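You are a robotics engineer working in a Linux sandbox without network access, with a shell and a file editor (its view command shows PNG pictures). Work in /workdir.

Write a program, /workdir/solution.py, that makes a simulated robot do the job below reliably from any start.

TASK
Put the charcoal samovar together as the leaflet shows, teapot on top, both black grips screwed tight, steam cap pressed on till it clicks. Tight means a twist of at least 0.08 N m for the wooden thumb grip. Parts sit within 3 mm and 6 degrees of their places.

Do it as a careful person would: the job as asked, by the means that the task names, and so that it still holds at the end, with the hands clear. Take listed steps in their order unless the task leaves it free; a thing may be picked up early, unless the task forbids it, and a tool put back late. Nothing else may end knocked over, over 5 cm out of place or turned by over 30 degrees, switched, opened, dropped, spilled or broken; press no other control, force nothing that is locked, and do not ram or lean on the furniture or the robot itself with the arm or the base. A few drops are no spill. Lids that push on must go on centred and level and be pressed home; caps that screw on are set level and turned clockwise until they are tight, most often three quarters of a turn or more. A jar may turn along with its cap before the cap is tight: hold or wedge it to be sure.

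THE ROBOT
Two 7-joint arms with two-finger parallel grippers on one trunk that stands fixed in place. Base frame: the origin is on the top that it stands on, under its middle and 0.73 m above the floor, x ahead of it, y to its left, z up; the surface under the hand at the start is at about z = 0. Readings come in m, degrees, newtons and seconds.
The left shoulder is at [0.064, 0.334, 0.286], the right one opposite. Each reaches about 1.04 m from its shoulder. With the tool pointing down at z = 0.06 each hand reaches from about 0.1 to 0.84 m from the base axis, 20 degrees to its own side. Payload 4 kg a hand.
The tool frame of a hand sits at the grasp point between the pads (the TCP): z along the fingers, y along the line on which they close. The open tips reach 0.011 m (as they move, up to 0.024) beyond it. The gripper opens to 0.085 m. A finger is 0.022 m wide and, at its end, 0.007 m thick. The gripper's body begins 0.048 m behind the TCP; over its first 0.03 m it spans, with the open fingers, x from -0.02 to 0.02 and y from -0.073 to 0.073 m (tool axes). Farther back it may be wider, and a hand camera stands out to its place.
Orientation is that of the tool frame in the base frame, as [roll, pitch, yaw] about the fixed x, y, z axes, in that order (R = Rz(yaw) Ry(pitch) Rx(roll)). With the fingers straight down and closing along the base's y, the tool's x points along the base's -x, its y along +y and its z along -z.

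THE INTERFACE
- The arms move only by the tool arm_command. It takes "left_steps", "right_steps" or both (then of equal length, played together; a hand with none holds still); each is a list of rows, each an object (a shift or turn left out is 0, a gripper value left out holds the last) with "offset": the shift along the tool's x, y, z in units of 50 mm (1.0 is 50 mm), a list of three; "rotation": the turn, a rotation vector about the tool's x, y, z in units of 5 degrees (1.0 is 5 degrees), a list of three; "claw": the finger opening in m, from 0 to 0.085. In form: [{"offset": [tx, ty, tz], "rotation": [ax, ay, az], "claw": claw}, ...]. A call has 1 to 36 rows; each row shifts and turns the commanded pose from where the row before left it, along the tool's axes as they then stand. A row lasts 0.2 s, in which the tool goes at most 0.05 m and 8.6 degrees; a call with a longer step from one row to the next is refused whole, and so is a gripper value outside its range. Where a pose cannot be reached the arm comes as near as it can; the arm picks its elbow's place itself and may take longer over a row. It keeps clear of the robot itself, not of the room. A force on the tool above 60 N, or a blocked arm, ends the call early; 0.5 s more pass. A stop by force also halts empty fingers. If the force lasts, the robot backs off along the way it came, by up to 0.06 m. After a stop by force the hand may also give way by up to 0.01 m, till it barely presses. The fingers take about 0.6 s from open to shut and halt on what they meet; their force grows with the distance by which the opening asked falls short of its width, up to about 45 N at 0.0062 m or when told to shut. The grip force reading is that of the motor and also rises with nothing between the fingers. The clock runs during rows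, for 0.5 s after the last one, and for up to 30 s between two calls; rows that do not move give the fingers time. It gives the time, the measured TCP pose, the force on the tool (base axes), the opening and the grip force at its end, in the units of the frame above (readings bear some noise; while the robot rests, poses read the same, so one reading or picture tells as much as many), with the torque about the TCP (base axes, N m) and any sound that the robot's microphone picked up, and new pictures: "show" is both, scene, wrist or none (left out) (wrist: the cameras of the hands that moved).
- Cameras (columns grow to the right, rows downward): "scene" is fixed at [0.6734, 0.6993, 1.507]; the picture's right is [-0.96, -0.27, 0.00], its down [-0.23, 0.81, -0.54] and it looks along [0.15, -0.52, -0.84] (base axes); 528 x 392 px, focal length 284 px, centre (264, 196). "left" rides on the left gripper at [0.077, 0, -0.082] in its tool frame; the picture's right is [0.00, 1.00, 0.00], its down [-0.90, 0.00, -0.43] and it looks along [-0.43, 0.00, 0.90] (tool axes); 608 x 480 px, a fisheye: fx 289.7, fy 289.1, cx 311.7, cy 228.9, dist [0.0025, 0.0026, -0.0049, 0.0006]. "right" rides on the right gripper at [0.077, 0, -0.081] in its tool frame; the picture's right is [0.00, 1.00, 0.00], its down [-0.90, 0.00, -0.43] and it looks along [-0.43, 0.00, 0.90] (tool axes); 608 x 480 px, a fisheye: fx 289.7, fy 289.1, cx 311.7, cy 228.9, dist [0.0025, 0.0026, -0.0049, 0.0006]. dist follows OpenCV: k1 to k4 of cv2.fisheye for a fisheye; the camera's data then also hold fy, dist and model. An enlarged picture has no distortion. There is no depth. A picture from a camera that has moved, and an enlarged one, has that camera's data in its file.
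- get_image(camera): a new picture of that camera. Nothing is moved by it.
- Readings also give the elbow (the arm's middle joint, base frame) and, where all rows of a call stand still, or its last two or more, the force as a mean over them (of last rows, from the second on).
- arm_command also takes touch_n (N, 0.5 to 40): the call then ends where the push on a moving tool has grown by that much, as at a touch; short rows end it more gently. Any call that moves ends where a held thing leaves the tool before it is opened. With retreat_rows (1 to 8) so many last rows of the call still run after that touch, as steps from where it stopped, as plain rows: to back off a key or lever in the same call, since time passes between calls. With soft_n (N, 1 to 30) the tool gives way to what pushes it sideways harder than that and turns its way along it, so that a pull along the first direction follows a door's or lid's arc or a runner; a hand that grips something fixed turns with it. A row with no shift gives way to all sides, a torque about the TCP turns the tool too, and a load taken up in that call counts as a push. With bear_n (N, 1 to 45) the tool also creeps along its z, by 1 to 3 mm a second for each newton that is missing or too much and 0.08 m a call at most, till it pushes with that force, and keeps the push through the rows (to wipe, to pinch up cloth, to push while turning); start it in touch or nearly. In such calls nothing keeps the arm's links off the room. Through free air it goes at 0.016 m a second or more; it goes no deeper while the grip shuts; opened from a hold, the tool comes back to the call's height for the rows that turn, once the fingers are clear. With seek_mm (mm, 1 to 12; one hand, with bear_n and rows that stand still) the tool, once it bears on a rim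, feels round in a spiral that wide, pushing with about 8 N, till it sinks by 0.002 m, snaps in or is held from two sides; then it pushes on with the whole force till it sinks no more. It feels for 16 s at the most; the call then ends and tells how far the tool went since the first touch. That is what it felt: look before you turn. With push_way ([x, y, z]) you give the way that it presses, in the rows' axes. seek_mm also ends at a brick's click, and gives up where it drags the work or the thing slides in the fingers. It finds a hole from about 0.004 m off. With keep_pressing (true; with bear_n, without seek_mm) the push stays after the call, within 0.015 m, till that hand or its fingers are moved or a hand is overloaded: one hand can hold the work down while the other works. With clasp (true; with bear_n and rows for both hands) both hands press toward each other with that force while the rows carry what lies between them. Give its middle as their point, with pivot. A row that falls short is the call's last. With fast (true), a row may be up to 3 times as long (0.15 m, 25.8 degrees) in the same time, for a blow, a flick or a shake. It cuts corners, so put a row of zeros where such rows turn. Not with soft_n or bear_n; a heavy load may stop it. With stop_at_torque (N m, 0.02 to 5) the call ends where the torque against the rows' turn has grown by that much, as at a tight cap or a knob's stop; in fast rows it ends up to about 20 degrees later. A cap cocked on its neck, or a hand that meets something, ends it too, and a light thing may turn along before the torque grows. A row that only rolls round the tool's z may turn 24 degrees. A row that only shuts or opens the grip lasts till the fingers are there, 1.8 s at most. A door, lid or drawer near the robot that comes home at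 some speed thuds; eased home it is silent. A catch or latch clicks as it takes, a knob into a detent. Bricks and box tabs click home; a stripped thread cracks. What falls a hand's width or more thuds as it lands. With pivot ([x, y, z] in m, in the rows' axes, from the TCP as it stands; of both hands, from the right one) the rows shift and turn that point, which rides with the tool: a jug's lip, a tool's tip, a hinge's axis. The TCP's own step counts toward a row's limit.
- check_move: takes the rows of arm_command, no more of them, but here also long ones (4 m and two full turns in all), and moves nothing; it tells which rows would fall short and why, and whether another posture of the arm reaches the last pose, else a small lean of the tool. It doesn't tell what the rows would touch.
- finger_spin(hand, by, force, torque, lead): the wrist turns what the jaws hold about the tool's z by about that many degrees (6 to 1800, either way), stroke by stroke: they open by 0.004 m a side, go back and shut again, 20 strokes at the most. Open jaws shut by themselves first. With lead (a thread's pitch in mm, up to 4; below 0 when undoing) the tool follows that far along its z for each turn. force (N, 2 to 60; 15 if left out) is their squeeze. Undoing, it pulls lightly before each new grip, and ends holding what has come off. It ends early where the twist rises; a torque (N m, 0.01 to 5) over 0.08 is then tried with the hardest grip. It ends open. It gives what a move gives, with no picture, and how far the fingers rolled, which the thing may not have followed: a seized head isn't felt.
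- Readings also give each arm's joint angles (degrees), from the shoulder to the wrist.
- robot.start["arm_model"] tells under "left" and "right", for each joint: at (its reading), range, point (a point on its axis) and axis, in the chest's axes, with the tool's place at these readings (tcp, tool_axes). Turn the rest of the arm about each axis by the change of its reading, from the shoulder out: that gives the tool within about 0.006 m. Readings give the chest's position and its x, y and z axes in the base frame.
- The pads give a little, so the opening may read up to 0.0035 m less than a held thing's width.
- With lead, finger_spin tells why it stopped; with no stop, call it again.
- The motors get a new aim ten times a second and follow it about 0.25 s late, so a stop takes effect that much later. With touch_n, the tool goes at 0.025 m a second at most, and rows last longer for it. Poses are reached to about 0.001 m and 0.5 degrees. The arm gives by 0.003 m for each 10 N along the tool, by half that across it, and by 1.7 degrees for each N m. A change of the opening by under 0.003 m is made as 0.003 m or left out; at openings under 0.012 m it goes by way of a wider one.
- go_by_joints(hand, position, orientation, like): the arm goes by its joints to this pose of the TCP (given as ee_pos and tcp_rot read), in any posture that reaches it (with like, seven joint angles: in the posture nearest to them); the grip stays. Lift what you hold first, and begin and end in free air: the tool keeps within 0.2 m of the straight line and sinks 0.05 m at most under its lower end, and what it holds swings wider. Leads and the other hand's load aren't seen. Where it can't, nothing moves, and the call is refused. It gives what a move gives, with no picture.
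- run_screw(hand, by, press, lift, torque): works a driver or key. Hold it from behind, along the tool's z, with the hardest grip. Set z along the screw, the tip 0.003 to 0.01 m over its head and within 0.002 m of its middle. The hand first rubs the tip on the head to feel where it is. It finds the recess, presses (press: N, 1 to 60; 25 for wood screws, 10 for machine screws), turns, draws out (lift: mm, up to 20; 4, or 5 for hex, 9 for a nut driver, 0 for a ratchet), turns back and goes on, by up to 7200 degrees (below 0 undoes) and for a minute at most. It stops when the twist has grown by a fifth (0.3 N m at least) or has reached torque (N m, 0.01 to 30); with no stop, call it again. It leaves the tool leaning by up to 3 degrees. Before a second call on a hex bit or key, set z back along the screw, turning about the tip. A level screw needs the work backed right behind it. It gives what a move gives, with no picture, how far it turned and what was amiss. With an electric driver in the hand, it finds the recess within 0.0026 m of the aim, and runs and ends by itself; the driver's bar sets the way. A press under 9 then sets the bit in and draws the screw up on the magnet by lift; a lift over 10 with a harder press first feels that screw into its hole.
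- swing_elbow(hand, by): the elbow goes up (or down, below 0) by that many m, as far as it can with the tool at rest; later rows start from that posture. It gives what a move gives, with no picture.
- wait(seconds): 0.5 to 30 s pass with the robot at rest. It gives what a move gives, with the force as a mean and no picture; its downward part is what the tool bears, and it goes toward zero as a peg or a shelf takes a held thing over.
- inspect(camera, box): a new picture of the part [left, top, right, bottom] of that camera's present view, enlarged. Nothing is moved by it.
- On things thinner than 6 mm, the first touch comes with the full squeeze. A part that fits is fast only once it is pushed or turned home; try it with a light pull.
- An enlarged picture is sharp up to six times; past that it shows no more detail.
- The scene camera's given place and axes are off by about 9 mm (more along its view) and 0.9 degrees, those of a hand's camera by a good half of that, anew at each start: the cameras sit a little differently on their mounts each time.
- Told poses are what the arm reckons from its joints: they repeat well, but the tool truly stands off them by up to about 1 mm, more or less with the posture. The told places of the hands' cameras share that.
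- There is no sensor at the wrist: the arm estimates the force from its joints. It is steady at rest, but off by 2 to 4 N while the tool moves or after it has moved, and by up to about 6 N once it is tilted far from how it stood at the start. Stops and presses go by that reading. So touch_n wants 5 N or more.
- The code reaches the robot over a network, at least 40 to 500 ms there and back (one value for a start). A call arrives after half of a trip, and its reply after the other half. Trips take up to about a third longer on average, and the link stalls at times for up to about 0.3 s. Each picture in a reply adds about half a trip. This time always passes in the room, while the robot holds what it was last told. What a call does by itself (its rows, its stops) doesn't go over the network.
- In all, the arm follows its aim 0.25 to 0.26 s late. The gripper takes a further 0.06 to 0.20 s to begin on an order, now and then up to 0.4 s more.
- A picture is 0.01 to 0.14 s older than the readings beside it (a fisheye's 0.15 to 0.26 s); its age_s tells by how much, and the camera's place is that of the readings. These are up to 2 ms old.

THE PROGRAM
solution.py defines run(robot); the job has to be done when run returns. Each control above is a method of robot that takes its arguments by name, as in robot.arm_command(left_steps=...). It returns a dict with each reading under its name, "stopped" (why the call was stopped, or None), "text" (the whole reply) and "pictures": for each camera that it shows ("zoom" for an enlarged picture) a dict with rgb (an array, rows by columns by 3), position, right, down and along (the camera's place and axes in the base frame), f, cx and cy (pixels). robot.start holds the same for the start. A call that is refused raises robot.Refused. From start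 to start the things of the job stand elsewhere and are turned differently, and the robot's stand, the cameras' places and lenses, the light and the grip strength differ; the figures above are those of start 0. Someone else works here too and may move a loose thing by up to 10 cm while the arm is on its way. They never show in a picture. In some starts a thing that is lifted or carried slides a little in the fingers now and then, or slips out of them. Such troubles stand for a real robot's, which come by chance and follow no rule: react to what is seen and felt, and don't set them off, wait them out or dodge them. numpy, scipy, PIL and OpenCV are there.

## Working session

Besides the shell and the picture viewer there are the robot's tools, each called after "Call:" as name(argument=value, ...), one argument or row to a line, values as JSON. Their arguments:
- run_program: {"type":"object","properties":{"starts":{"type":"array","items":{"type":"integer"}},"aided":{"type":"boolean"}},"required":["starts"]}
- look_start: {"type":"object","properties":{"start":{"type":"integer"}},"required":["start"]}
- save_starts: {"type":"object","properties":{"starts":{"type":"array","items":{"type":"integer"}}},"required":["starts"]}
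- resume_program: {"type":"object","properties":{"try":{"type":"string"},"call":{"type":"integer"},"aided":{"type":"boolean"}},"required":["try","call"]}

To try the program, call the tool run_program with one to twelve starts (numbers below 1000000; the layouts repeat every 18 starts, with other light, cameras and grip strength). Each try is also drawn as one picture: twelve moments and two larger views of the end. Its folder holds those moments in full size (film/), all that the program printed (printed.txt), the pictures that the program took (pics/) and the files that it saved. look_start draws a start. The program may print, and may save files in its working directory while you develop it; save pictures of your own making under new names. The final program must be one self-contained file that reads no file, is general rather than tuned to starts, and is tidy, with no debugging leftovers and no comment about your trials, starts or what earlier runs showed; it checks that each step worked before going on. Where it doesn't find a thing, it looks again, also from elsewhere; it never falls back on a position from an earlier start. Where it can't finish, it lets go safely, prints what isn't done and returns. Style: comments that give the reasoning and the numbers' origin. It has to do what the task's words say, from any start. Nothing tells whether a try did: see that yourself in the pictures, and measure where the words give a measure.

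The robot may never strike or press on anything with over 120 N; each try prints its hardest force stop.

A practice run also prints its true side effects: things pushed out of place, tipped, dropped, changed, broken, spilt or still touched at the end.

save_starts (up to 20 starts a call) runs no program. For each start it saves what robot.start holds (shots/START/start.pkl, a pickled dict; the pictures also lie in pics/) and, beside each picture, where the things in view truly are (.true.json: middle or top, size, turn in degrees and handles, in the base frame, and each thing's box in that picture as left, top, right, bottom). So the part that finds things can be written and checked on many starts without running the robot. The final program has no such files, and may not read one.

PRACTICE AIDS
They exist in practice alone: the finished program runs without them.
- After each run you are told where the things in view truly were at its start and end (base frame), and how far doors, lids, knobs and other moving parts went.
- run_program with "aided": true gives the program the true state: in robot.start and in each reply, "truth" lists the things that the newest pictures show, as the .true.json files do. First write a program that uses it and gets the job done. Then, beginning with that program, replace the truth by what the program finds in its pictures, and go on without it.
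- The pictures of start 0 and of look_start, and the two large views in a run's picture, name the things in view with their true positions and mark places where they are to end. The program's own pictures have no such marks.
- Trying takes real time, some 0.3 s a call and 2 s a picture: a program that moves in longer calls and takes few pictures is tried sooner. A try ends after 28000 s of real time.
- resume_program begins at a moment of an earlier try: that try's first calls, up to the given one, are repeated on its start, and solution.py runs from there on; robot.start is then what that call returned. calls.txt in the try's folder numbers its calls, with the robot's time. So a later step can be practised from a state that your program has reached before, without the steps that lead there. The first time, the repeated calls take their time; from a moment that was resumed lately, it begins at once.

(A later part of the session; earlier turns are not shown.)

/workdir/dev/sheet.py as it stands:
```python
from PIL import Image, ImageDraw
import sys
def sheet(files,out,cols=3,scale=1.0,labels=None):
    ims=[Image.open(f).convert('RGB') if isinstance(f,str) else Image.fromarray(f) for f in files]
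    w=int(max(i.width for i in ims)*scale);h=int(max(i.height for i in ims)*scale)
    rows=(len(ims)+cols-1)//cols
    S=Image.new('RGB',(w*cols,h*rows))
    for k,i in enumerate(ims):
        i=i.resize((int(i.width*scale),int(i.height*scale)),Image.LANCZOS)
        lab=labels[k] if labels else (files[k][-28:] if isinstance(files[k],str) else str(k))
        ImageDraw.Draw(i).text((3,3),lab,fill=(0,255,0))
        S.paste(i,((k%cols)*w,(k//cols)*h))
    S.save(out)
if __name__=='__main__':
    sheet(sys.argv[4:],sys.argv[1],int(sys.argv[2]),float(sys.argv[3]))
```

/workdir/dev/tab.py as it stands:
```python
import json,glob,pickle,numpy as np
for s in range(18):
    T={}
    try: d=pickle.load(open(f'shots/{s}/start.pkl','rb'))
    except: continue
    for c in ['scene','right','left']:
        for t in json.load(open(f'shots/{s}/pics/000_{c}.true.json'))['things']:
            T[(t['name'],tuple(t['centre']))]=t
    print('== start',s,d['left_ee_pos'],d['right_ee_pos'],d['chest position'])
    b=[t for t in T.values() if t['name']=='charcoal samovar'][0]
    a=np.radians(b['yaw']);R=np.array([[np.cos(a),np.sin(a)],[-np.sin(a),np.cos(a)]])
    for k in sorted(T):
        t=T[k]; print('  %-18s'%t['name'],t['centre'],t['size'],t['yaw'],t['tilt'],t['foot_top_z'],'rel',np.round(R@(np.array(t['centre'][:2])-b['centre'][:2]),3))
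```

View /workdir/viz/r.png

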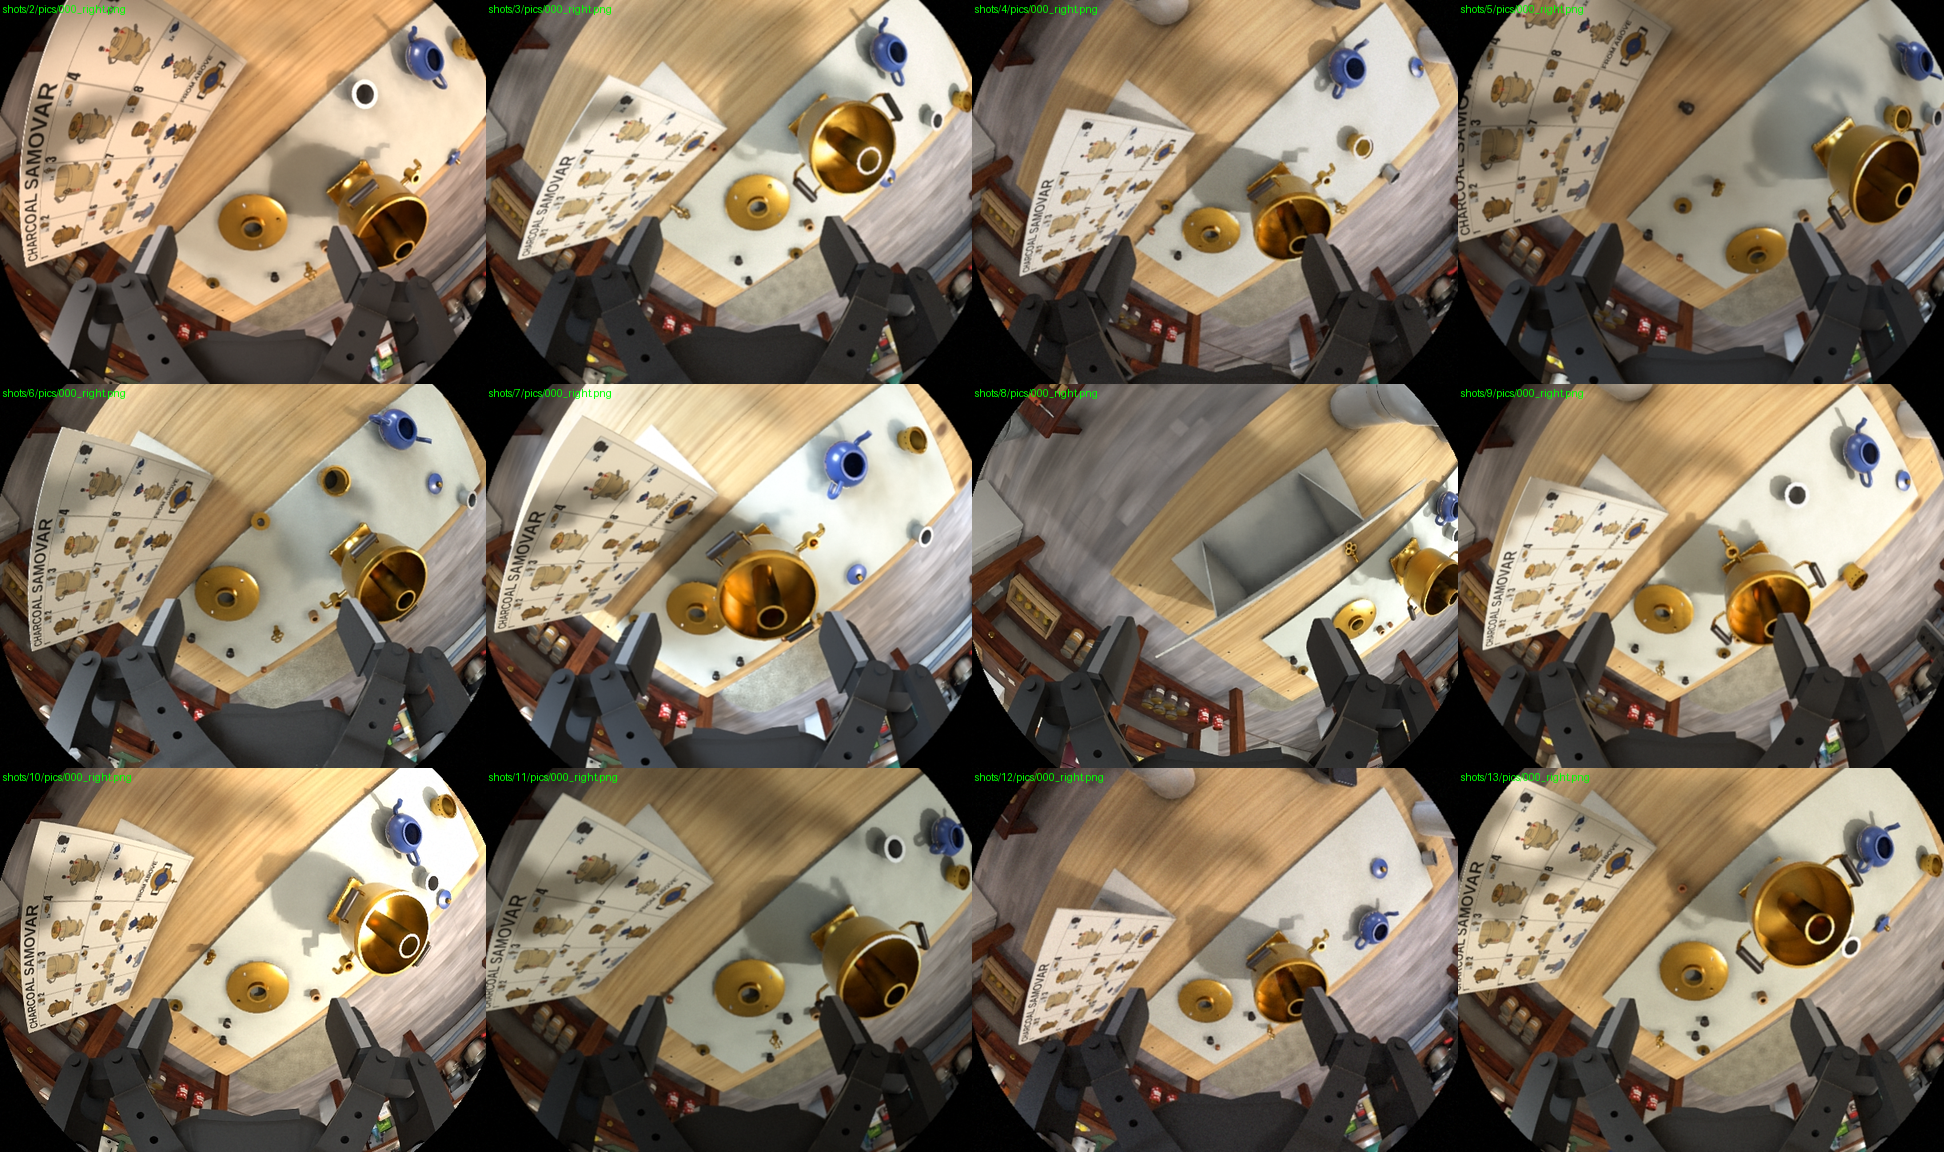

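```bash
cd /workdir; python3 dev/tab.py > viz/tab.txt; sed -n '150,400p' viz/tab.txt | sed 's/rel.*//' ; echo; grep -E "==|\] [-0-9.]+ [1-9][0-9]* \[| 0 \[0.0, 0.0[0-9]" viz/tab.txt | grep -v board| sed 's/rel.*//' | cut -c1-110
```

```text
  teapot cover       [0.384, 0.261, 0.027] [0.051, 0.051, 0.029] -147.0 0 [0.012, 0.041] 
  teapot crown       [0.156, 0.204, 0.035] [0.058, 0.058, 0.046] -14.0 0 [0.012, 0.058] 
  wooden thumb grip  [0.735, -0.295, 0.025] [0.023, 0.023, 0.026] -111.0 0 [0.012, 0.038] 
  wooden thumb grip  [0.804, -0.311, 0.025] [0.023, 0.023, 0.026] -142.0 0 [0.012, 0.038] 
== start 11 [0.3611, 0.1055, 0.3575] [0.3704, -0.2731, 0.3317] [-0.0, 0.0001, 0.2858]
  brewing teapot     [0.203, 0.161, 0.045] [0.148, 0.086, 0.066] 132.0 0 [0.012, 0.078] 
  charcoal samovar   [0.476, -0.045, 0.112] [0.211, 0.208, 0.2] 131.0 0 [0.012, 0.212] 
  chimney damper     [0.766, -0.361, 0.025] [0.037, 0.037, 0.025] -1.0 0 [0.012, 0.037] 
  leaf infuser       [0.263, 0.006, 0.031] [0.051, 0.051, 0.037] -32.0 0 [0.012, 0.049] 
  ring cover         [0.572, -0.247, 0.025] [0.148, 0.148, 0.026] 134.0 0 [0.012, 0.038] 
  samovar board      [0.449, -0.04, 0.018] [0.92, 0.33, 0.036] 134.0 0 [0.0, 0.036] 
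  samovar leaflet    [0.403, -0.541, 0.133] [0.42, 0.193, 0.265] 127.0 0 [0.0, 0.265] 
  steam cap          [0.6, -0.423, 0.021] [0.016, 0.016, 0.017] 168.0 0 [0.012, 0.029] 
  tap key            [0.701, -0.183, 0.042] [0.034, 0.018, 0.059] 73.0 0 [0.012, 0.071] 
  teapot cover       [0.22, 0.34, 0.027] [0.051, 0.051, 0.029] 53.0 0 [0.012, 0.041] 
  teapot crown       [0.28, 0.23, 0.035] [0.058, 0.058, 0.046] 126.0 0 [0.012, 0.058] 
  wooden thumb grip  [0.649, -0.159, 0.025] [0.023, 0.023, 0.026] 165.0 0 [0.012, 0.038] 
  wooden thumb grip  [0.793, -0.184, 0.025] [0.023, 0.023, 0.026] 92.0 0 [0.012, 0.038] 
== start 12 [0.3679, 0.0799, 0.3951] [0.2992, -0.2279, 0.4279] [-0.0, -0.0001, 0.2859]
  brewing teapot     [0.381, 0.154, 0.045] [0.148, 0.086, 0.066] 138.0 0 [0.012, 0.078] 
  charcoal samovar   [0.453, -0.073, 0.112] [0.211, 0.208, 0.2] -135.0 0 [0.012, 0.212] 
  chimney damper     [0.655, -0.486, 0.019] [0.037, 0.037, 0.025] 109.0 44 [-0.008, 0.046] 
  leaf infuser       [0.169, 0.347, 0.025] [0.051, 0.051, 0.037] -33.0 26 [-0.005, 0.055] 
  ring cover         [0.609, -0.271, 0.025] [0.148, 0.148, 0.026] 130.0 0 [0.012, 0.038] 
  samovar board      [0.456, -0.039, 0.018] [0.92, 0.33, 0.036] 135.0 0 [0.0, 0.036] 
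  steam cap          [0.793, -0.239, 0.021] [0.016, 0.016, 0.017] 148.0 0 [0.012, 0.029] 
  tap key            [0.703, -0.086, 0.042] [0.034, 0.018, 0.059] 49.0 0 [0.012, 0.071] 
  teapot cover       [0.233, 0.161, 0.027] [0.051, 0.051, 0.029] 115.0 0 [0.012, 0.041] 
  teapot crown       [0.619, 0.007, 0.035] [0.058, 0.058, 0.046] 47.0 0 [0.012, 0.058] 
  wooden thumb grip  [0.656, -0.143, 0.025] [0.023, 0.023, 0.026] 44.0 0 [0.012, 0.038] 
  wooden thumb grip  [0.755, -0.261, 0.025] [0.023, 0.023, 0.026] -41.0 0 [0.012, 0.038] 
== start 13 [0.4372, 0.1417, 0.355] [0.4093, -0.2099, 0.362] [-0.0, -0.0003, 0.2858]
  brewing teapot     [0.287, 0.117, 0.045] [0.148, 0.086, 0.066] 146.0 0 [0.012, 0.078] 
  charcoal samovar   [0.432, -0.063, 0.112] [0.211, 0.208, 0.2] 135.0 0 [0.012, 0.212] 
  chimney damper     [0.834, -0.225, 0.025] [0.037, 0.037, 0.025] -144.0 0 [0.012, 0.037] 
  leaf infuser       [0.506, 0.095, 0.031] [0.051, 0.051, 0.037] 20.0 0 [0.012, 0.049] 
  ring cover         [0.583, -0.244, 0.025] [0.148, 0.148, 0.026] 135.0 0 [0.012, 0.038] 
  samovar board      [0.456, -0.039, 0.018] [0.92, 0.33, 0.036] 135.0 0 [0.0, 0.036] 
  samovar leaflet    [0.404, -0.526, 0.133] [0.42, 0.193, 0.265] 134.0 0 [0.0, 0.265] 
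  steam cap          [0.404, -0.262, 0.009] [0.016, 0.016, 0.017] 114.0 180 [0.0, 0.017] 
  tap key            [0.769, -0.333, 0.042] [0.034, 0.018, 0.059] -152.0 0 [0.012, 0.071] 
  teapot cover       [0.462, 0.209, 0.021] [0.051, 0.051, 0.029] -24.0 29 [-0.008, 0.049] 
  teapot crown       [0.284, 0.332, 0.035] [0.058, 0.058, 0.046] -178.0 0 [0.012, 0.058] 
  wooden thumb grip  [0.719, -0.22, 0.025] [0.023, 0.023, 0.026] 100.0 0 [0.012, 0.038] 
  wooden thumb grip  [0.771, -0.244, 0.025] [0.023, 0.023, 0.026] -32.0 0 [0.012, 0.038] 
== start 15 [0.4436, 0.1203, 0.3217] [0.3972, -0.2315, 0.3621] [-0.0, -0.0002, 0.2861]
  brewing teapot     [0.26, 0.18, 0.045] [0.148, 0.086, 0.066] 6.0 0 [0.012, 0.078] 
  charcoal samovar   [0.408, -0.029, 0.112] [0.211, 0.208, 0.2] -149.0 0 [0.012, 0.212] 
  chimney damper     [0.76, -0.325, 0.025] [0.037, 0.037, 0.025] 101.0 0 [0.012, 0.037] 
  leaf infuser       [0.161, 0.306, 0.031] [0.051, 0.051, 0.037] 39.0 0 [0.012, 0.049] 
  ring cover         [0.576, -0.177, 0.025] [0.148, 0.148, 0.026] 41.0 0 [0.012, 0.038] 
  samovar board      [0.443, -0.024, 0.018] [0.92, 0.33, 0.036] 135.0 0 [0.0, 0.036] 
  samovar leaflet    [0.403, -0.451, 0.133] [0.42, 0.193, 0.265] 141.0 0 [0.0, 0.265] 
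  steam cap          [0.614, -0.323, 0.021] [0.016, 0.016, 0.017] 54.0 0 [0.012, 0.029] 
  tap key            [0.742, -0.257, 0.042] [0.034, 0.018, 0.059] -156.0 0 [0.012, 0.071] 
  teapot cover       [0.349, 0.322, 0.02] [0.051, 0.051, 0.029] -137.0 28 [-0.005, 0.046] 
  teapot crown       [0.501, 0.146, 0.035] [0.058, 0.058, 0.046] 77.0 0 [0.012, 0.058] 
  wooden thumb grip  [0.681, -0.059, 0.025] [0.023, 0.023, 0.026] -121.0 0 [0.012, 0.038] 
  wooden thumb grip  [0.761, -0.143, 0.025] [0.023, 0.023, 0.026] 34.0 0 [0.012, 0.038] 
== start 16 [0.347, 0.1446, 0.4224] [0.4107, -0.2066, 0.349] [0.0001, 0.0001, 0.2858]
  brewing teapot     [0.214, 0.127, 0.045] [0.148, 0.086, 0.066] 126.0 0 [0.012, 0.078] 
  charcoal samovar   [0.509, -0.014, 0.112] [0.211, 0.208, 0.2] -44.0 0 [0.012, 0.212] 
  chimney damper     [0.551, -0.296, 0.025] [0.037, 0.037, 0.025] -42.0 0 [0.012, 0.037] 
  leaf infuser       [0.398, 0.109, 0.031] [0.051, 0.051, 0.037] 112.0 0 [0.012, 0.049] 
  ring cover         [0.626, -0.222, 0.025] [0.148, 0.148, 0.026] 137.0 0 [0.012, 0.038] 
  samovar board      [0.491, -0.021, 0.018] [0.92, 0.33, 0.036] 137.0 0 [0.0, 0.036] 
  samovar leaflet    [0.423, -0.474, 0.133] [0.42, 0.193, 0.265] 120.0 0 [0.0, 0.265] 
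  steam cap          [0.77, -0.206, 0.021] [0.016, 0.016, 0.017] -72.0 0 [0.012, 0.029] 
  tap key            [0.762, -0.314, 0.042] [0.034, 0.018, 0.059] 116.0 0 [0.012, 0.071] 
  teapot cover       [0.17, 0.331, 0.021] [0.051, 0.051, 0.029] 113.0 28 [-0.008, 0.049] 
  teapot crown       [0.295, 0.36, 0.035] [0.058, 0.058, 0.046] 92.0 0 [0.012, 0.058] 
  wooden thumb grip  [0.648, -0.083, 0.025] [0.023, 0.023, 0.026] -36.0 0 [0.012, 0.038] 
  wooden thumb grip  [0.816, -0.255, 0.025] [0.023, 0.023, 0.026] 155.0 0 [0.012, 0.038] 
== start 17 [0.362, 0.1021, 0.4287] [0.396, -0.2335, 0.333] [0.0001, -0.0002, 0.2859]
  brewing teapot     [0.283, 0.09, 0.045] [0.148, 0.086, 0.066] 169.0 0 [0.012, 0.078] 
  charcoal samovar   [0.436, -0.06, 0.112] [0.211, 0.208, 0.2] 133.0 0 [0.012, 0.212] 
  chimney damper     [0.696, -0.419, 0.025] [0.037, 0.037, 0.025] -90.0 0 [0.012, 0.037] 
  leaf infuser       [0.329, 0.32, 0.031] [0.051, 0.051, 0.037] -119.0 0 [0.012, 0.049] 
  ring cover         [0.563, -0.229, 0.025] [0.148, 0.148, 0.026] -124.0 0 [0.012, 0.038] 
  samovar board      [0.461, -0.036, 0.018] [0.92, 0.33, 0.036] 133.0 0 [0.0, 0.036] 
  samovar leaflet    [0.397, -0.509, 0.133] [0.42, 0.193, 0.265] 151.0 0 [0.0, 0.265] 
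  steam cap          [0.684, -0.196, 0.021] [0.016, 0.016, 0.017] -138.0 0 [0.012, 0.029] 
  tap key            [0.606, 0.065, 0.03] [0.034, 0.018, 0.059] -91.0 0 [0.0, 0.059] 
  teapot cover       [0.365, 0.229, 0.027] [0.051, 0.051, 0.029] 166.0 0 [0.012, 0.041] 
  teapot crown       [0.47, 0.151, 0.035] [0.058, 0.058, 0.046] 147.0 0 [0.012, 0.058] 
  wooden thumb grip  [0.54, -0.416, 0.013] [0.023, 0.023, 0.026] 88.0 180 [0.0, 0.026] 
  wooden thumb grip  [0.792, -0.163, 0.025] [0.023, 0.023, 0.026] -136.0 0 [0.012, 0.038] 

== start 0 [0.3667, 0.0809, 0.4281] [0.3642, -0.2809, 0.3792] [0.0, 0.0001, 0.2859]
== start 1 [0.3566, 0.1195, 0.4032] [0.4107, -0.2073, 0.3382] [-0.0, 0.0002, 0.2857]
  leaf infuser       [0.226, 0.398, 0.025] [0.051, 0.051, 0.037] -34.0 26 [-0.005, 0.055] 
== start 2 [0.3681, 0.0775, 0.4302] [0.3727, -0.2698, 0.335] [-0.0, 0.0001, 0.2859]
  steam cap          [0.621, -0.471, 0.009] [0.016, 0.016, 0.017] -144.0 180 [0.0, 0.017] 
  teapot cover       [0.417, 0.252, 0.021] [0.051, 0.051, 0.029] -149.0 32 [-0.007, 0.049] 
== start 3 [0.4231, 0.1799, 0.3628] [0.3899, -0.2435, 0.384] [0.0001, 0.0, 0.2859]
  steam cap          [0.455, -0.292, 0.01] [0.016, 0.016, 0.017] 59.0 151 [-0.002, 0.022] 
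  tap key            [0.608, -0.376, 0.02] [0.034, 0.018, 0.059] -47.0 101 [0.006, 0.034] 
== start 4 [0.3634, 0.0961, 0.377] [0.3035, -0.2225, 0.4137] [0.0, 0.0001, 0.2856]
  chimney damper     [0.518, -0.355, 0.019] [0.037, 0.037, 0.025] 28.0 38 [-0.005, 0.042] 
  leaf infuser       [0.426, 0.228, 0.025] [0.051, 0.051, 0.037] 77.0 25 [-0.007, 0.056] 
== start 5 [0.4378, 0.1391, 0.3338] [0.4548, -0.2973, 0.3428] [0.0, 0.0001, 0.2857]
  wooden thumb grip  [0.433, -0.332, 0.011] [0.023, 0.023, 0.026] 93.0 72 [-0.006, 0.028] 
== start 6 [0.4419, 0.1271, 0.3224] [0.386, -0.25, 0.3748] [0.0, -0.0, 0.2859]
== start 7 [0.3649, 0.0931, 0.4134] [0.4041, -0.2193, 0.3609] [-0.0, 0.0, 0.2859]
== start 8 [0.4427, 0.1256, 0.3407] [0.2826, -0.597, 0.4058] [-0.0, -0.0, 0.2858]
  tap key            [0.392, -0.283, 0.008] [0.034, 0.018, 0.059] 129.0 101 [-0.006, 0.022] 
== start 9 [0.3687, 0.0745, 0.3643] [0.3262, -0.1895, 0.3895] [0.0, -0.0001, 0.2858]
  teapot crown       [0.482, 0.186, 0.03] [0.058, 0.058, 0.046] -140.0 22 [-0.003, 0.063] 
== start 10 [0.3706, 0.0677, 0.3983] [0.3934, -0.2383, 0.3864] [-0.0001, -0.0001, 0.2859]
  steam cap          [0.78, -0.39, 0.009] [0.016, 0.016, 0.017] -86.0 180 [0.0, 0.017] 
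== start 11 [0.3611, 0.1055, 0.3575] [0.3704, -0.2731, 0.3317] [-0.0, 0.0001, 0.2858]
== start 12 [0.3679, 0.0799, 0.3951] [0.2992, -0.2279, 0.4279] [-0.0, -0.0001, 0.2859]
  chimney damper     [0.655, -0.486, 0.019] [0.037, 0.037, 0.025] 109.0 44 [-0.008, 0.046] 
  leaf infuser       [0.169, 0.347, 0.025] [0.051, 0.051, 0.037] -33.0 26 [-0.005, 0.055] 
== start 13 [0.4372, 0.1417, 0.355] [0.4093, -0.2099, 0.362] [-0.0, -0.0003, 0.2858]
  steam cap          [0.404, -0.262, 0.009] [0.016, 0.016, 0.017] 114.0 180 [0.0, 0.017] 
  teapot cover       [0.462, 0.209, 0.021] [0.051, 0.051, 0.029] -24.0 29 [-0.008, 0.049] 
== start 15 [0.4436, 0.1203, 0.3217] [0.3972, -0.2315, 0.3621] [-0.0, -0.0002, 0.2861]
  teapot cover       [0.349, 0.322, 0.02] [0.051, 0.051, 0.029] -137.0 28 [-0.005, 0.046] 
== start 16 [0.347, 0.1446, 0.4224] [0.4107, -0.2066, 0.349] [0.0001, 0.0001, 0.2858]
  teapot cover       [0.17, 0.331, 0.021] [0.051, 0.051, 0.029] 113.0 28 [-0.008, 0.049] 
== start 17 [0.362, 0.1021, 0.4287] [0.396, -0.2335, 0.333] [0.0001, -0.0002, 0.2859]
  tap key            [0.606, 0.065, 0.03] [0.034, 0.018, 0.059] -91.0 0 [0.0, 0.059] 
  wooden thumb grip  [0.54, -0.416, 0.013] [0.023, 0.023, 0.026] 88.0 180 [0.0, 0.026] 
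```

View /workdir/viz/s.png

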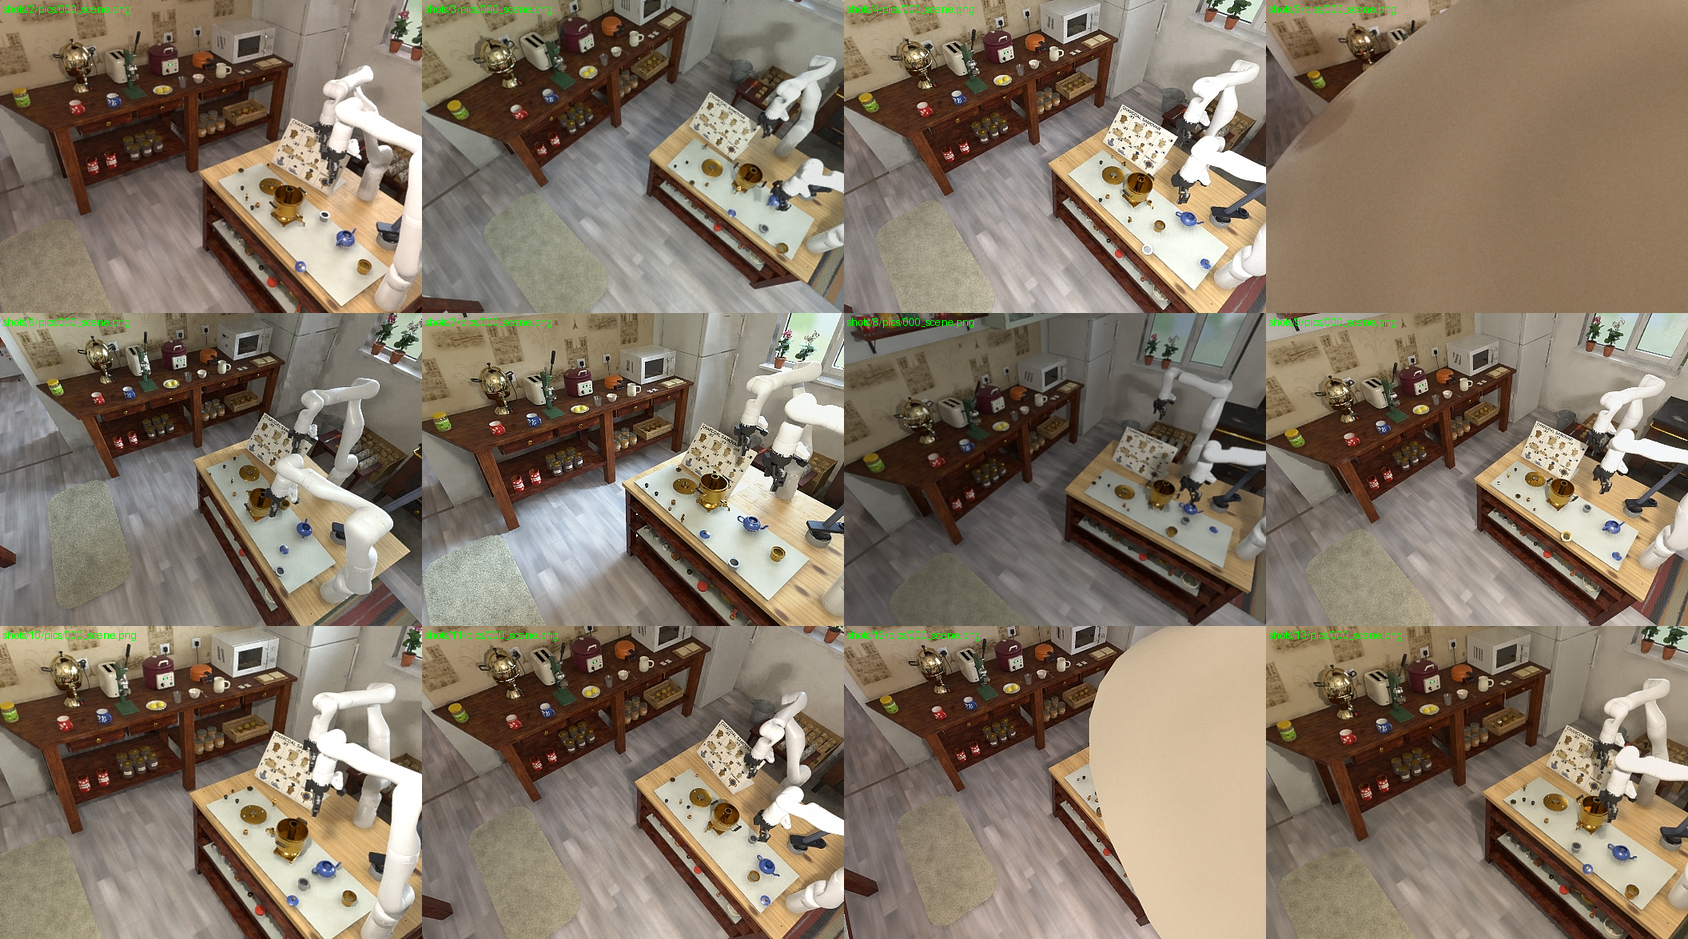

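```bash
cd /workdir; cat > dev/xlib.py <<'E'
import numpy as np, pickle, cv2, json, time
from scipy.spatial.transform import Rotation as Rot
np.set_printoptions(precision=4, suppress=True, linewidth=200)
DOWN=np.diag([-1.,1.,-1.])
def Rz(d): return Rot.from_euler('z',d,degrees=True).as_matrix()
def Rx(d): return Rot.from_euler('x',d,degrees=True).as_matrix()
def Ry(d): return Rot.from_euler('y',d,degrees=True).as_matrix()
def unit(v): v=np.array(v,float); return v/np.linalg.norm(v)
CAMP=np.array([0.077,0,-0.082]); CAMR=np.array([[0,1,0],[-0.9038,0,-0.428],[-0.428,0,0.9038]]).T
def look_pose(eye,target,down_hint):
    a=unit(np.array(target)-eye); d=unit(np.array(down_hint)-a*np.dot(a,down_hint)); r=np.cross(d,a)
    R=np.c_[r,d,a]@CAMR.T
    return np.array(eye)-R@CAMP,R
class X:
    def __init__(s,robot):
        s.r=robot; s.last=robot.start; s.n=0
    def pose(s,h):
        return np.array(s.last[h+'_ee_pos']),Rot.from_euler('xyz',s.last[h+'_tcp_rot'],degrees=True).as_matrix()
    def rows(s,h,p,R,step=0.04,astep=7.5,claw=None,frm=None):
        p0,R0=frm or s.pose(h)
        rv=Rot.from_matrix(R0.T@R).as_rotvec(); d=np.array(p)-p0
        n=int(max(1,np.ceil(np.linalg.norm(d)/step),np.ceil(np.degrees(np.linalg.norm(rv))/astep)))
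        out=[];Rc=R0
        for i in range(n):
            row={'offset':(Rc.T@d/n/0.05).tolist(),'rotation':(np.degrees(rv)/n/5).tolist()}
            if claw is not None: row['claw']=claw
            out.append(row); Rc=Rc@Rot.from_rotvec(rv/n).as_matrix()
        return out
    def cmd(s,h,rows,**kw):
        for i in range(0,len(rows),36):
            s.last=s.r.arm_command(**{h+'_steps':rows[i:i+36]},**kw)
            if s.last['stopped']: print('STOP',s.last['stopped']); break
        return s.last
    def move(s,h,p,R=None,step=0.04,astep=7.5,claw=None,**kw):
        if R is None: R=s.pose(h)[1]
        r=s.cmd(h,s.rows(h,p,R,step,astep,claw),**kw)
        p1,R1=s.pose(h)
        print(h,'t',r['time'],'to',np.array(p),'err mm',np.round((p1-p)*1e3,1),'deg',np.round(np.degrees(Rot.from_matrix(R1@R.T).as_rotvec()),1),'F',r[h+'_ft_force'],'op',r[h+'_opening'],'J',r[h+'_joint angles'])
        return r
    def claw(s,h,c,**kw):
        r=s.cmd(h,[{'claw':c}],**kw); print(h,'claw',c,r[h+'_opening'],r[h+'_gripper_force'],r[h+'_ft_force']); return r
    def save(s,name,r):
        pickle.dump(r,open(name+'.pkl','wb'))
    def zoom(s,h,box,name):
        r=s.r.inspect(camera=h,box=[int(b) for b in box]); s.save(name,r)
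        cv2.imwrite(name+'.png',r['pictures']['zoom']['rgb'][...,::-1]); return r
    def shot(s,h,name):
        r=s.r.get_image(camera=h); s.save(name,r)
        cv2.imwrite(name+'.png',r['pictures'][h]['rgb'][...,::-1]); return r
    def truth(s,name,r=None):
        T=(r or s.r.start)['truth']
        return [t for t in T if t['name']==name]
E
cat > dev/e1.py <<'E'
def run(robot):
    x=X(robot)
    print(robot.start.get('truth'))
    print([m for m in dir(robot) if not m.startswith('_')])
    c=np.array([0.35,-0.463,0.133]); n=np.array([np.cos(np.radians(57)),np.sin(np.radians(57)),0])
    eye=c+n*0.27+[0,0,0.22]
    p,R=look_pose(eye,c+n*0.03,[0,0,1])
    print(p,R)
    p,R=look_pose(eye,c+n*0.03,[0,0,1])
    x.move('left',[0.35,0.35,0.42])
    rows=x.rows('right',p,R)
    print(robot.check_move(right_steps=rows[:36])['text'])
    x.move('right',[0.45,-0.2,0.45])
    r=x.move('right',p,R)
    print(r['text'])
    r=x.shot('right','leaf')
    print(r['text'])
    r=x.zoom('right',[104,40,504,340],'leafz'); print(r['text']); print({k:(v if k!='rgb' else v.shape) for k,v in r['pictures']['zoom'].items()})
E
cat dev/xlib.py dev/e1.py > solution.py
```

```text
(no output)
```

Call:
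run_program(
  starts=[0],
  aided=true,
)

```text
start 0: the program ran to its end; ended at 9 s after 6 calls; force stops 0; side effects: none; picture: runs/003_start0/film.png
truly, at the start (base frame, m): charcoal samovar middle [0.456, -0.102, 0.112], turned 135.0 degrees; tap key middle [0.663, -0.082, 0.042], turned -48.0 degrees; ring cover middle [0.615, -0.321, 0.025], turned -44.0 degrees; chimney damper middle [0.732, -0.212, 0.025], turned -117.0 degrees; teapot crown middle [0.595, 0.001, 0.035], turned -75.0 degrees; brewing teapot middle [0.218, -0.003, 0.045], turned 83.0 degrees; leaf infuser middle [0.187, 0.269, 0.031], turned -49.0 degrees; teapot cover middle [0.367, 0.19, 0.027], turned -37.0 degrees; wooden thumb grip middle [0.617, -0.129, 0.025], turned -60.0 degrees; wooden thumb grip middle [0.7, -0.109, 0.025], turned -17.0 degrees; steam cap middle [0.67, -0.2, 0.021], turned -177.0 degrees; samovar leaflet middle [0.35, -0.463, 0.133], turned 147.0 degrees; samovar board middle [0.48, -0.078, 0.018], turned 135.0 degrees
truly, at the end (base frame, m): charcoal samovar middle [0.456, -0.102, 0.112], turned 135.0 degrees; tap key middle [0.663, -0.082, 0.042], turned -48.0 degrees; ring cover middle [0.615, -0.321, 0.025], turned -44.0 degrees; chimney damper middle [0.732, -0.212, 0.025], turned -117.0 degrees; teapot crown middle [0.595, 0.001, 0.035], turned -75.0 degrees; brewing teapot middle [0.218, -0.003, 0.045], turned 83.0 degrees; leaf infuser middle [0.187, 0.269, 0.031], turned -49.0 degrees; teapot cover middle [0.367, 0.19, 0.027], turned -37.0 degrees; wooden thumb grip middle [0.617, -0.129, 0.025], turned -60.0 degrees; steam cap middle [0.67, -0.2, 0.021], turned -177.0 degrees; samovar leaflet middle [0.35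, -0.463, 0.133], turned 147.0 degrees; samovar board middle [0.48, -0.078, 0.018], turned 135.0 degrees
ze': [0.051, 0.051, 0.029], 'yaw': -37.0, 'tilt': 0, 'foot_top_z': [0.012, 0.041]}, {'name': 'wooden thumb grip', 'centre': [0.617, -0.129, 0.025], 'size': [0.023, 0.023, 0.026], 'yaw': -60.0, 'tilt': 0, 'foot_top_z': [0.012, 0.038]}, {'name': 'wooden thumb grip', 'centre': [0.7, -0.109, 0.025], 'size': [0.023, 0.023, 0.026], 'yaw': -17.0, 'tilt': 0, 'foot_top_z': [0.012, 0.038]}, {'name': 'steam cap', 'centre': [0.67, -0.2, 0.021], 'size': [0.016, 0.016, 0.017], 'yaw': -177.0, 'tilt': 0, 'foot_top_z': [0.012, 0.029]}, {'name': 'samovar leaflet', 'centre': [0.35, -0.463, 0.133], 'size': [0.42, 0.193, 0.265], 'yaw': 147.0, 'tilt': 0, 'foot_top_z': [0.0, 0.265]}, {'name': 'samovar board', 'centre': [0.48, -0.078, 0.018], 'size': [0.92, 0.33, 0.036], 'yaw': 135.0, 'tilt': 0, 'foot_top_z': [0.0, 0.036]}]
['Refused', 'start']
[ 0.4414 -0.3223  0.3061] [[ 0.5045  0.8387 -0.2053]
 [ 0.7768 -0.5446 -0.3162]
 [-0.377   0.     -0.9262]]
left t 2.5 to [0.35 0.35 0.42] err mm [-0.5 -0.1 -0.5] deg [0.  0.1 0. ] F [-1.8, -2.1, -3.1] op 0.0851 J [60.3, -8.4, 55.2, 90.2, 6.9, 94.8, 175.2]
every row is in reach
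right t 4.3 to [ 0.45 -0.2   0.45] err mm [0.  0.2 0.4] deg [-0.1  0.1  0. ] F [0.1, -1.2, -0.5] op 0.0851 J [152.4, -33.4, 88.4, 65.0, 36.0, 111.7, 130.7]
right t 8.4 to [ 0.4414 -0.3223  0.3061] err mm [ 0.   0.1 -0.5] deg [-0.2  0.1 -0.4] F [2.1, 1.3, -0.2] op 0.0851 J [158.8, -27.8, 130.0, 85.2, 31.3, 97.2, 25.7]
time: 8.4
left_ee_pos: [0.3494, 0.3499, 0.4197]
left_tcp_rot: [180.0, -0.1, 180.0]
left_ft_force: [-2.1, -1.9, -3.0]
left_ft_torque: [0.55, -0.12, 0.05]
left_opening: 0.0851
left_gripper_force: 0.1
left_joint angles: [60.2, -8.5, 55.0, 90.2, 7.0, 94.8, 175.0]
left_elbow: [0.0389, 0.3839, 0.703]
right_ee_pos: [0.4414, -0.3222, 0.3056]
right_tcp_rot: [-180.0, 22.4, 56.6]
right_ft_force: [2.1, 1.3, -0.2]
right_ft_torque: [-0.31, 0.25, -0.16]
right_opening: 0.0851
right_gripper_force: 0.0
right_joint angles: [158.8, -27.8, 130.0, 85.2, 31.3, 97.2, 25.7]
right_elbow: [0.245, -0.384, 0.66]
right joints allow a turn about the tool's z of: [210.0, -170.0]
chest position: [0.0, 0.0001, 0.2859]
chest axes: [[1.0, 0.0, 0.0], [0.0, 1.0, 0.0], [0.0, 0.0, 1.0]]
taken
1.03 times; it has an f, cx and cy of its own
{'position': array([ 0.4971, -0.2369,  0.352 ]), 'right': array([ 0.8364, -0.5481, -0.0004]), 'down': array([-0.3671, -0.5608,  0.7422]), 'along': array([-0.407 , -0.6206, -0.6703]), 'f': 299.2, 'cx': 321.8, 'cy': 376.0, 'age_s': 0.167, 'rgb': (608, 608, 3)}
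```

```bash
cd /workdir; ls -R runs/003_start0; cat runs/003_start0/calls.txt; head -c 600 runs/003_start0/printed.txt
```

```text
runs/003_start0:
calls.txt
film
film.png
leaf.pkl
leaf.png
leafz.pkl
leafz.png
pics
printed.txt
solution.py

runs/003_start0/film:
00_0s.png
01_0s.png
02_0s.png
03_8s.png
04_8s.png
05_8s.png
06_8s.png
07_8s.png
08_8s.png
09_9s.png
10_9s.png
11_9s.png

runs/003_start0/pics:
000_left.json
000_left.png
000_right.json
000_right.png
000_scene.json
000_scene.png
006_right.json
006_right.png
007_zoom.json
007_zoom.png
1 2.5 s arm_command
2 2.7 s check_move
3 4.3 s arm_command
4 8.4 s arm_command
5 8.6 s get_image
6 8.9 s inspect
[{'name': 'charcoal samovar', 'centre': [0.456, -0.102, 0.112], 'size': [0.211, 0.208, 0.2], 'yaw': 135.0, 'tilt': 0, 'foot_top_z': [0.012, 0.212]}, {'name': 'tap key', 'centre': [0.663, -0.082, 0.042], 'size': [0.034, 0.018, 0.059], 'yaw': -48.0, 'tilt': 0, 'foot_top_z': [0.012, 0.071]}, {'name': 'ring cover', 'centre': [0.615, -0.321, 0.025], 'size': [0.148, 0.148, 0.026], 'yaw': -44.0, 'tilt': 0, 'foot_top_z': [0.012, 0.038]}, {'name': 'chimney damper', 'centre': [0.732, -0.212, 0.025], 'size': [0.037, 0.037, 0.025], 'yaw': -117.0, 'tilt': 0, 'foot_top_z': [0.012, 0.037]}, {'name': 'teapot 
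```

View /workdir/runs/003_start0/film.png

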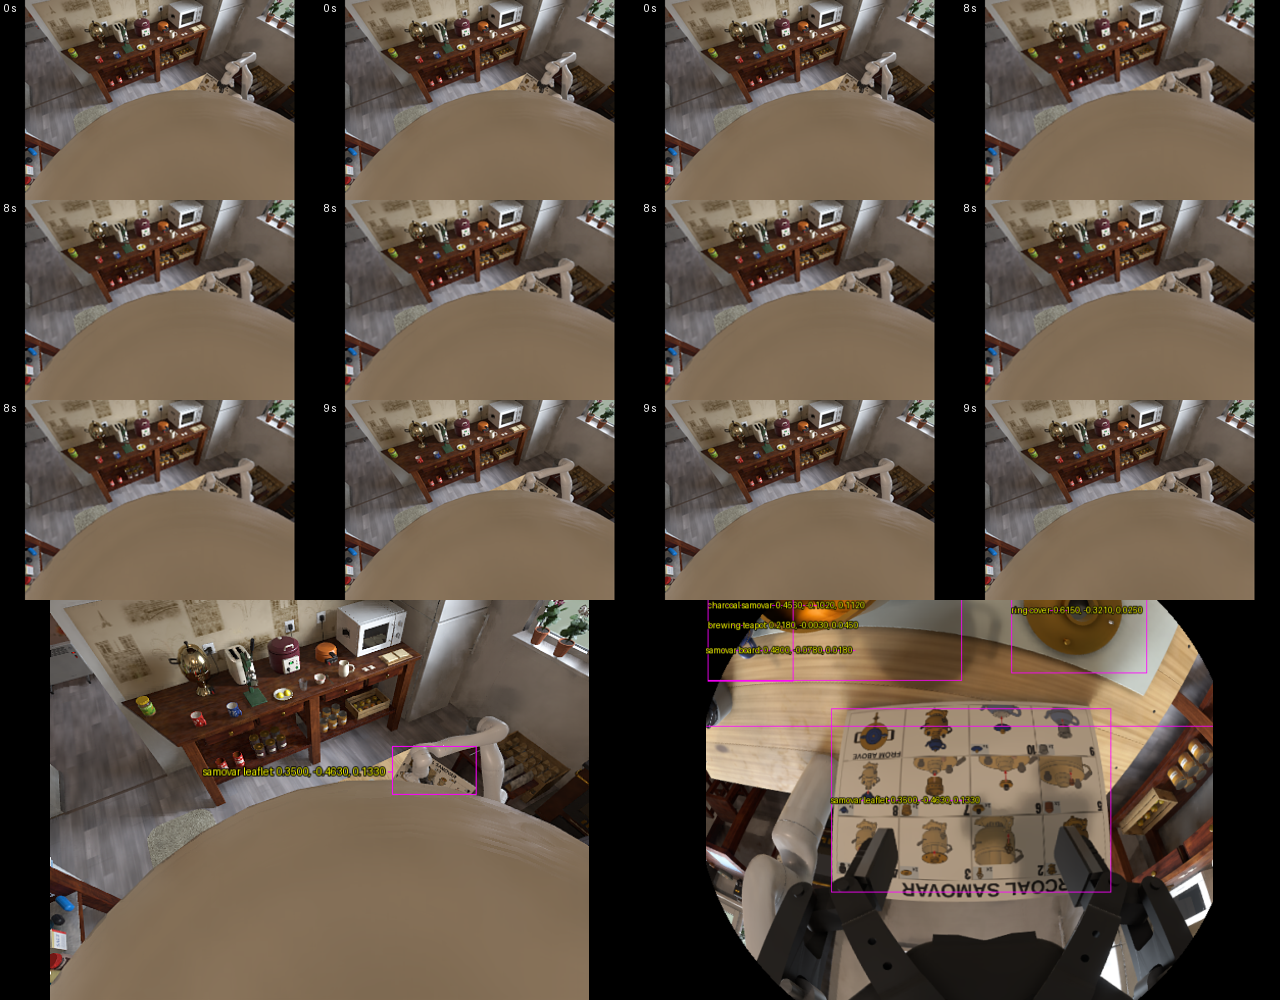

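```bash
cd /workdir; cat >> dev/xlib.py <<'E'
def project(pic,P):
    P=np.atleast_2d(P)-pic['position']; x=P@pic['right']; y=P@pic['down']; z=P@pic['along']
    if pic.get('model')=='fisheye':
        r=np.hypot(x,y)+1e-12; t=np.arctan2(r,z); k=pic['dist']; td=t*(1+k[0]*t**2+k[1]*t**4+k[2]*t**6+k[3]*t**8)
        return np.c_[pic['cx']+pic['f']*td*x/r, pic['cy']+pic['fy']*td*y/r]
    return np.c_[pic['cx']+pic['f']*x/z, pic['cy']+pic['f']*y/z]
def zoom_at(x,h,pic,P,rad,name):
    u=project(pic,P)[0]; d=np.linalg.norm(np.array(P)-pic['position']); w=pic['f']*rad/d
    return x.zoom(h,[max(0,u[0]-w),max(0,u[1]-w),min(608,u[0]+w),min(480,u[1]+w)],name)
E
cat > dev/e1.py <<'E'
def run(robot):
    x=X(robot)
    t=x.truth('samovar leaflet')[0]
    c=np.array(t['centre']); a=np.radians(t['yaw']-90); n=np.array([np.cos(a),np.sin(a),0]); s=np.array([-n[1],n[0],0])
    x.move('left',[0.35,0.35,0.42])
    x.move('right',[0.45,-0.2,0.45])
    eye=c+n*0.28+[0,0,0.25]
    p,R=look_pose(eye,c+n*0.0+[0,0,0.10],[0,0,1])
    r=x.move('right',p,R)
    r=x.shot('right','leaf'); pic=r['pictures']['right']
    k=0
    for i,(dn,z) in enumerate([(-0.01,0.19),(0.04,0.115),(0.08,0.04)]):
        for j in range(4):
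            k+=1
            zoom_at(x,'right',pic,c*[1,1,0]+n*dn+[0,0,z]+s*(j-1.5)*0.1,0.065,'p%02d'%k)
E
cat dev/xlib.py dev/e1.py > solution.py
```

```text
(no output)
```

Call:
run_program(
  starts=[7],
  aided=true,
)

```text
start 7: the program ran to its end; ended at 11 s after 16 calls; force stops 0; side effects: none; picture: runs/004_start7/film.png
truly, at the start (base frame, m): charcoal samovar middle [0.488, -0.152, 0.112], turned -141.0 degrees; tap key middle [0.658, -0.022, 0.042], turned -120.0 degrees; ring cover middle [0.636, -0.306, 0.025], turned 133.0 degrees; chimney damper middle [0.673, -0.468, 0.025], turned 66.0 degrees; teapot crown middle [0.235, 0.14, 0.035], turned -166.0 degrees; brewing teapot middle [0.315, -0.023, 0.045], turned 155.0 degrees; leaf infuser middle [0.44, 0.216, 0.031], turned -135.0 degrees; teapot cover middle [0.548, 0.053, 0.027], turned 76.0 degrees; wooden thumb grip middle [0.803, -0.21, 0.025], turned 106.0 degrees; wooden thumb grip middle [0.866, -0.277, 0.025], turned 174.0 degrees; steam cap middle [0.723, -0.101, 0.021], turned -95.0 degrees; samovar leaflet middle [0.447, -0.474, 0.133], turned 130.0 degrees; samovar board middle [0.515, -0.097, 0.018], turned 133.0 degrees
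truly, at the end (base frame, m): charcoal samovar middle [0.488, -0.152, 0.112], turned -141.0 degrees; tap key middle [0.658, -0.022, 0.042], turned -120.0 degrees; ring cover middle [0.636, -0.306, 0.025], turned 133.0 degrees; chimney damper middle [0.673, -0.468, 0.025], turned 66.0 degrees; teapot crown middle [0.235, 0.14, 0.035], turned -166.0 degrees; brewing teapot middle [0.315, -0.023, 0.045], turned 155.0 degrees; leaf infuser middle [0.44, 0.216, 0.031], turned -135.0 degrees; teapot cover middle [0.548, 0.053, 0.027], turned 76.0 degrees; wooden thumb grip middle [0.866, -0.277, 0.025], turned 174.0 degrees; steam cap middle [0.723, -0.101, 0.021], turned -95.0 degrees; samovar leaflet middle [0.447, -0.474, 0.133], turned 130.0 degrees; samovar board middle [0.515, -0.097, 0.018], turned 133.0 degrees
left t 3.5 to [0.35 0.35 0.42] err mm [-0.1 -0.5 -0.2] deg [-0.   0.1 -0.1] F [0.0, -1.9, 1.0] op 0.0853 J [59.7, -8.4, 54.7, 90.1, 6.7, 94.8, 175.1]
right t 4.7 to [ 0.45 -0.2   0.45] err mm [-0.3 -0.1 -0.7] deg [0.1 0.2 0. ] F [0.3, -0.1, -1.0] op 0.0853 J [-19.0, 24.7, -66.6, 62.4, 23.4, 105.8, 141.2]
right t 8.9 to [ 0.5767 -0.3652  0.3628] err mm [-28.5  37.8  21. ] deg [ 9.9  3.5 30.4] F [0.3, 0.8, -0.4] op 0.0853 J [26.6, 44.2, 41.3, 40.0, 1.1, 117.7, 82.6]
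```

```bash
cd /workdir; python3 dev/sheet.py viz/a.png 4 0.75 runs/004_start7/p*.png; python3 -c "
from PIL import Image
Image.open('viz/a.png').rotate(180).save('viz/a.png')"
```

```text
(no output)
```

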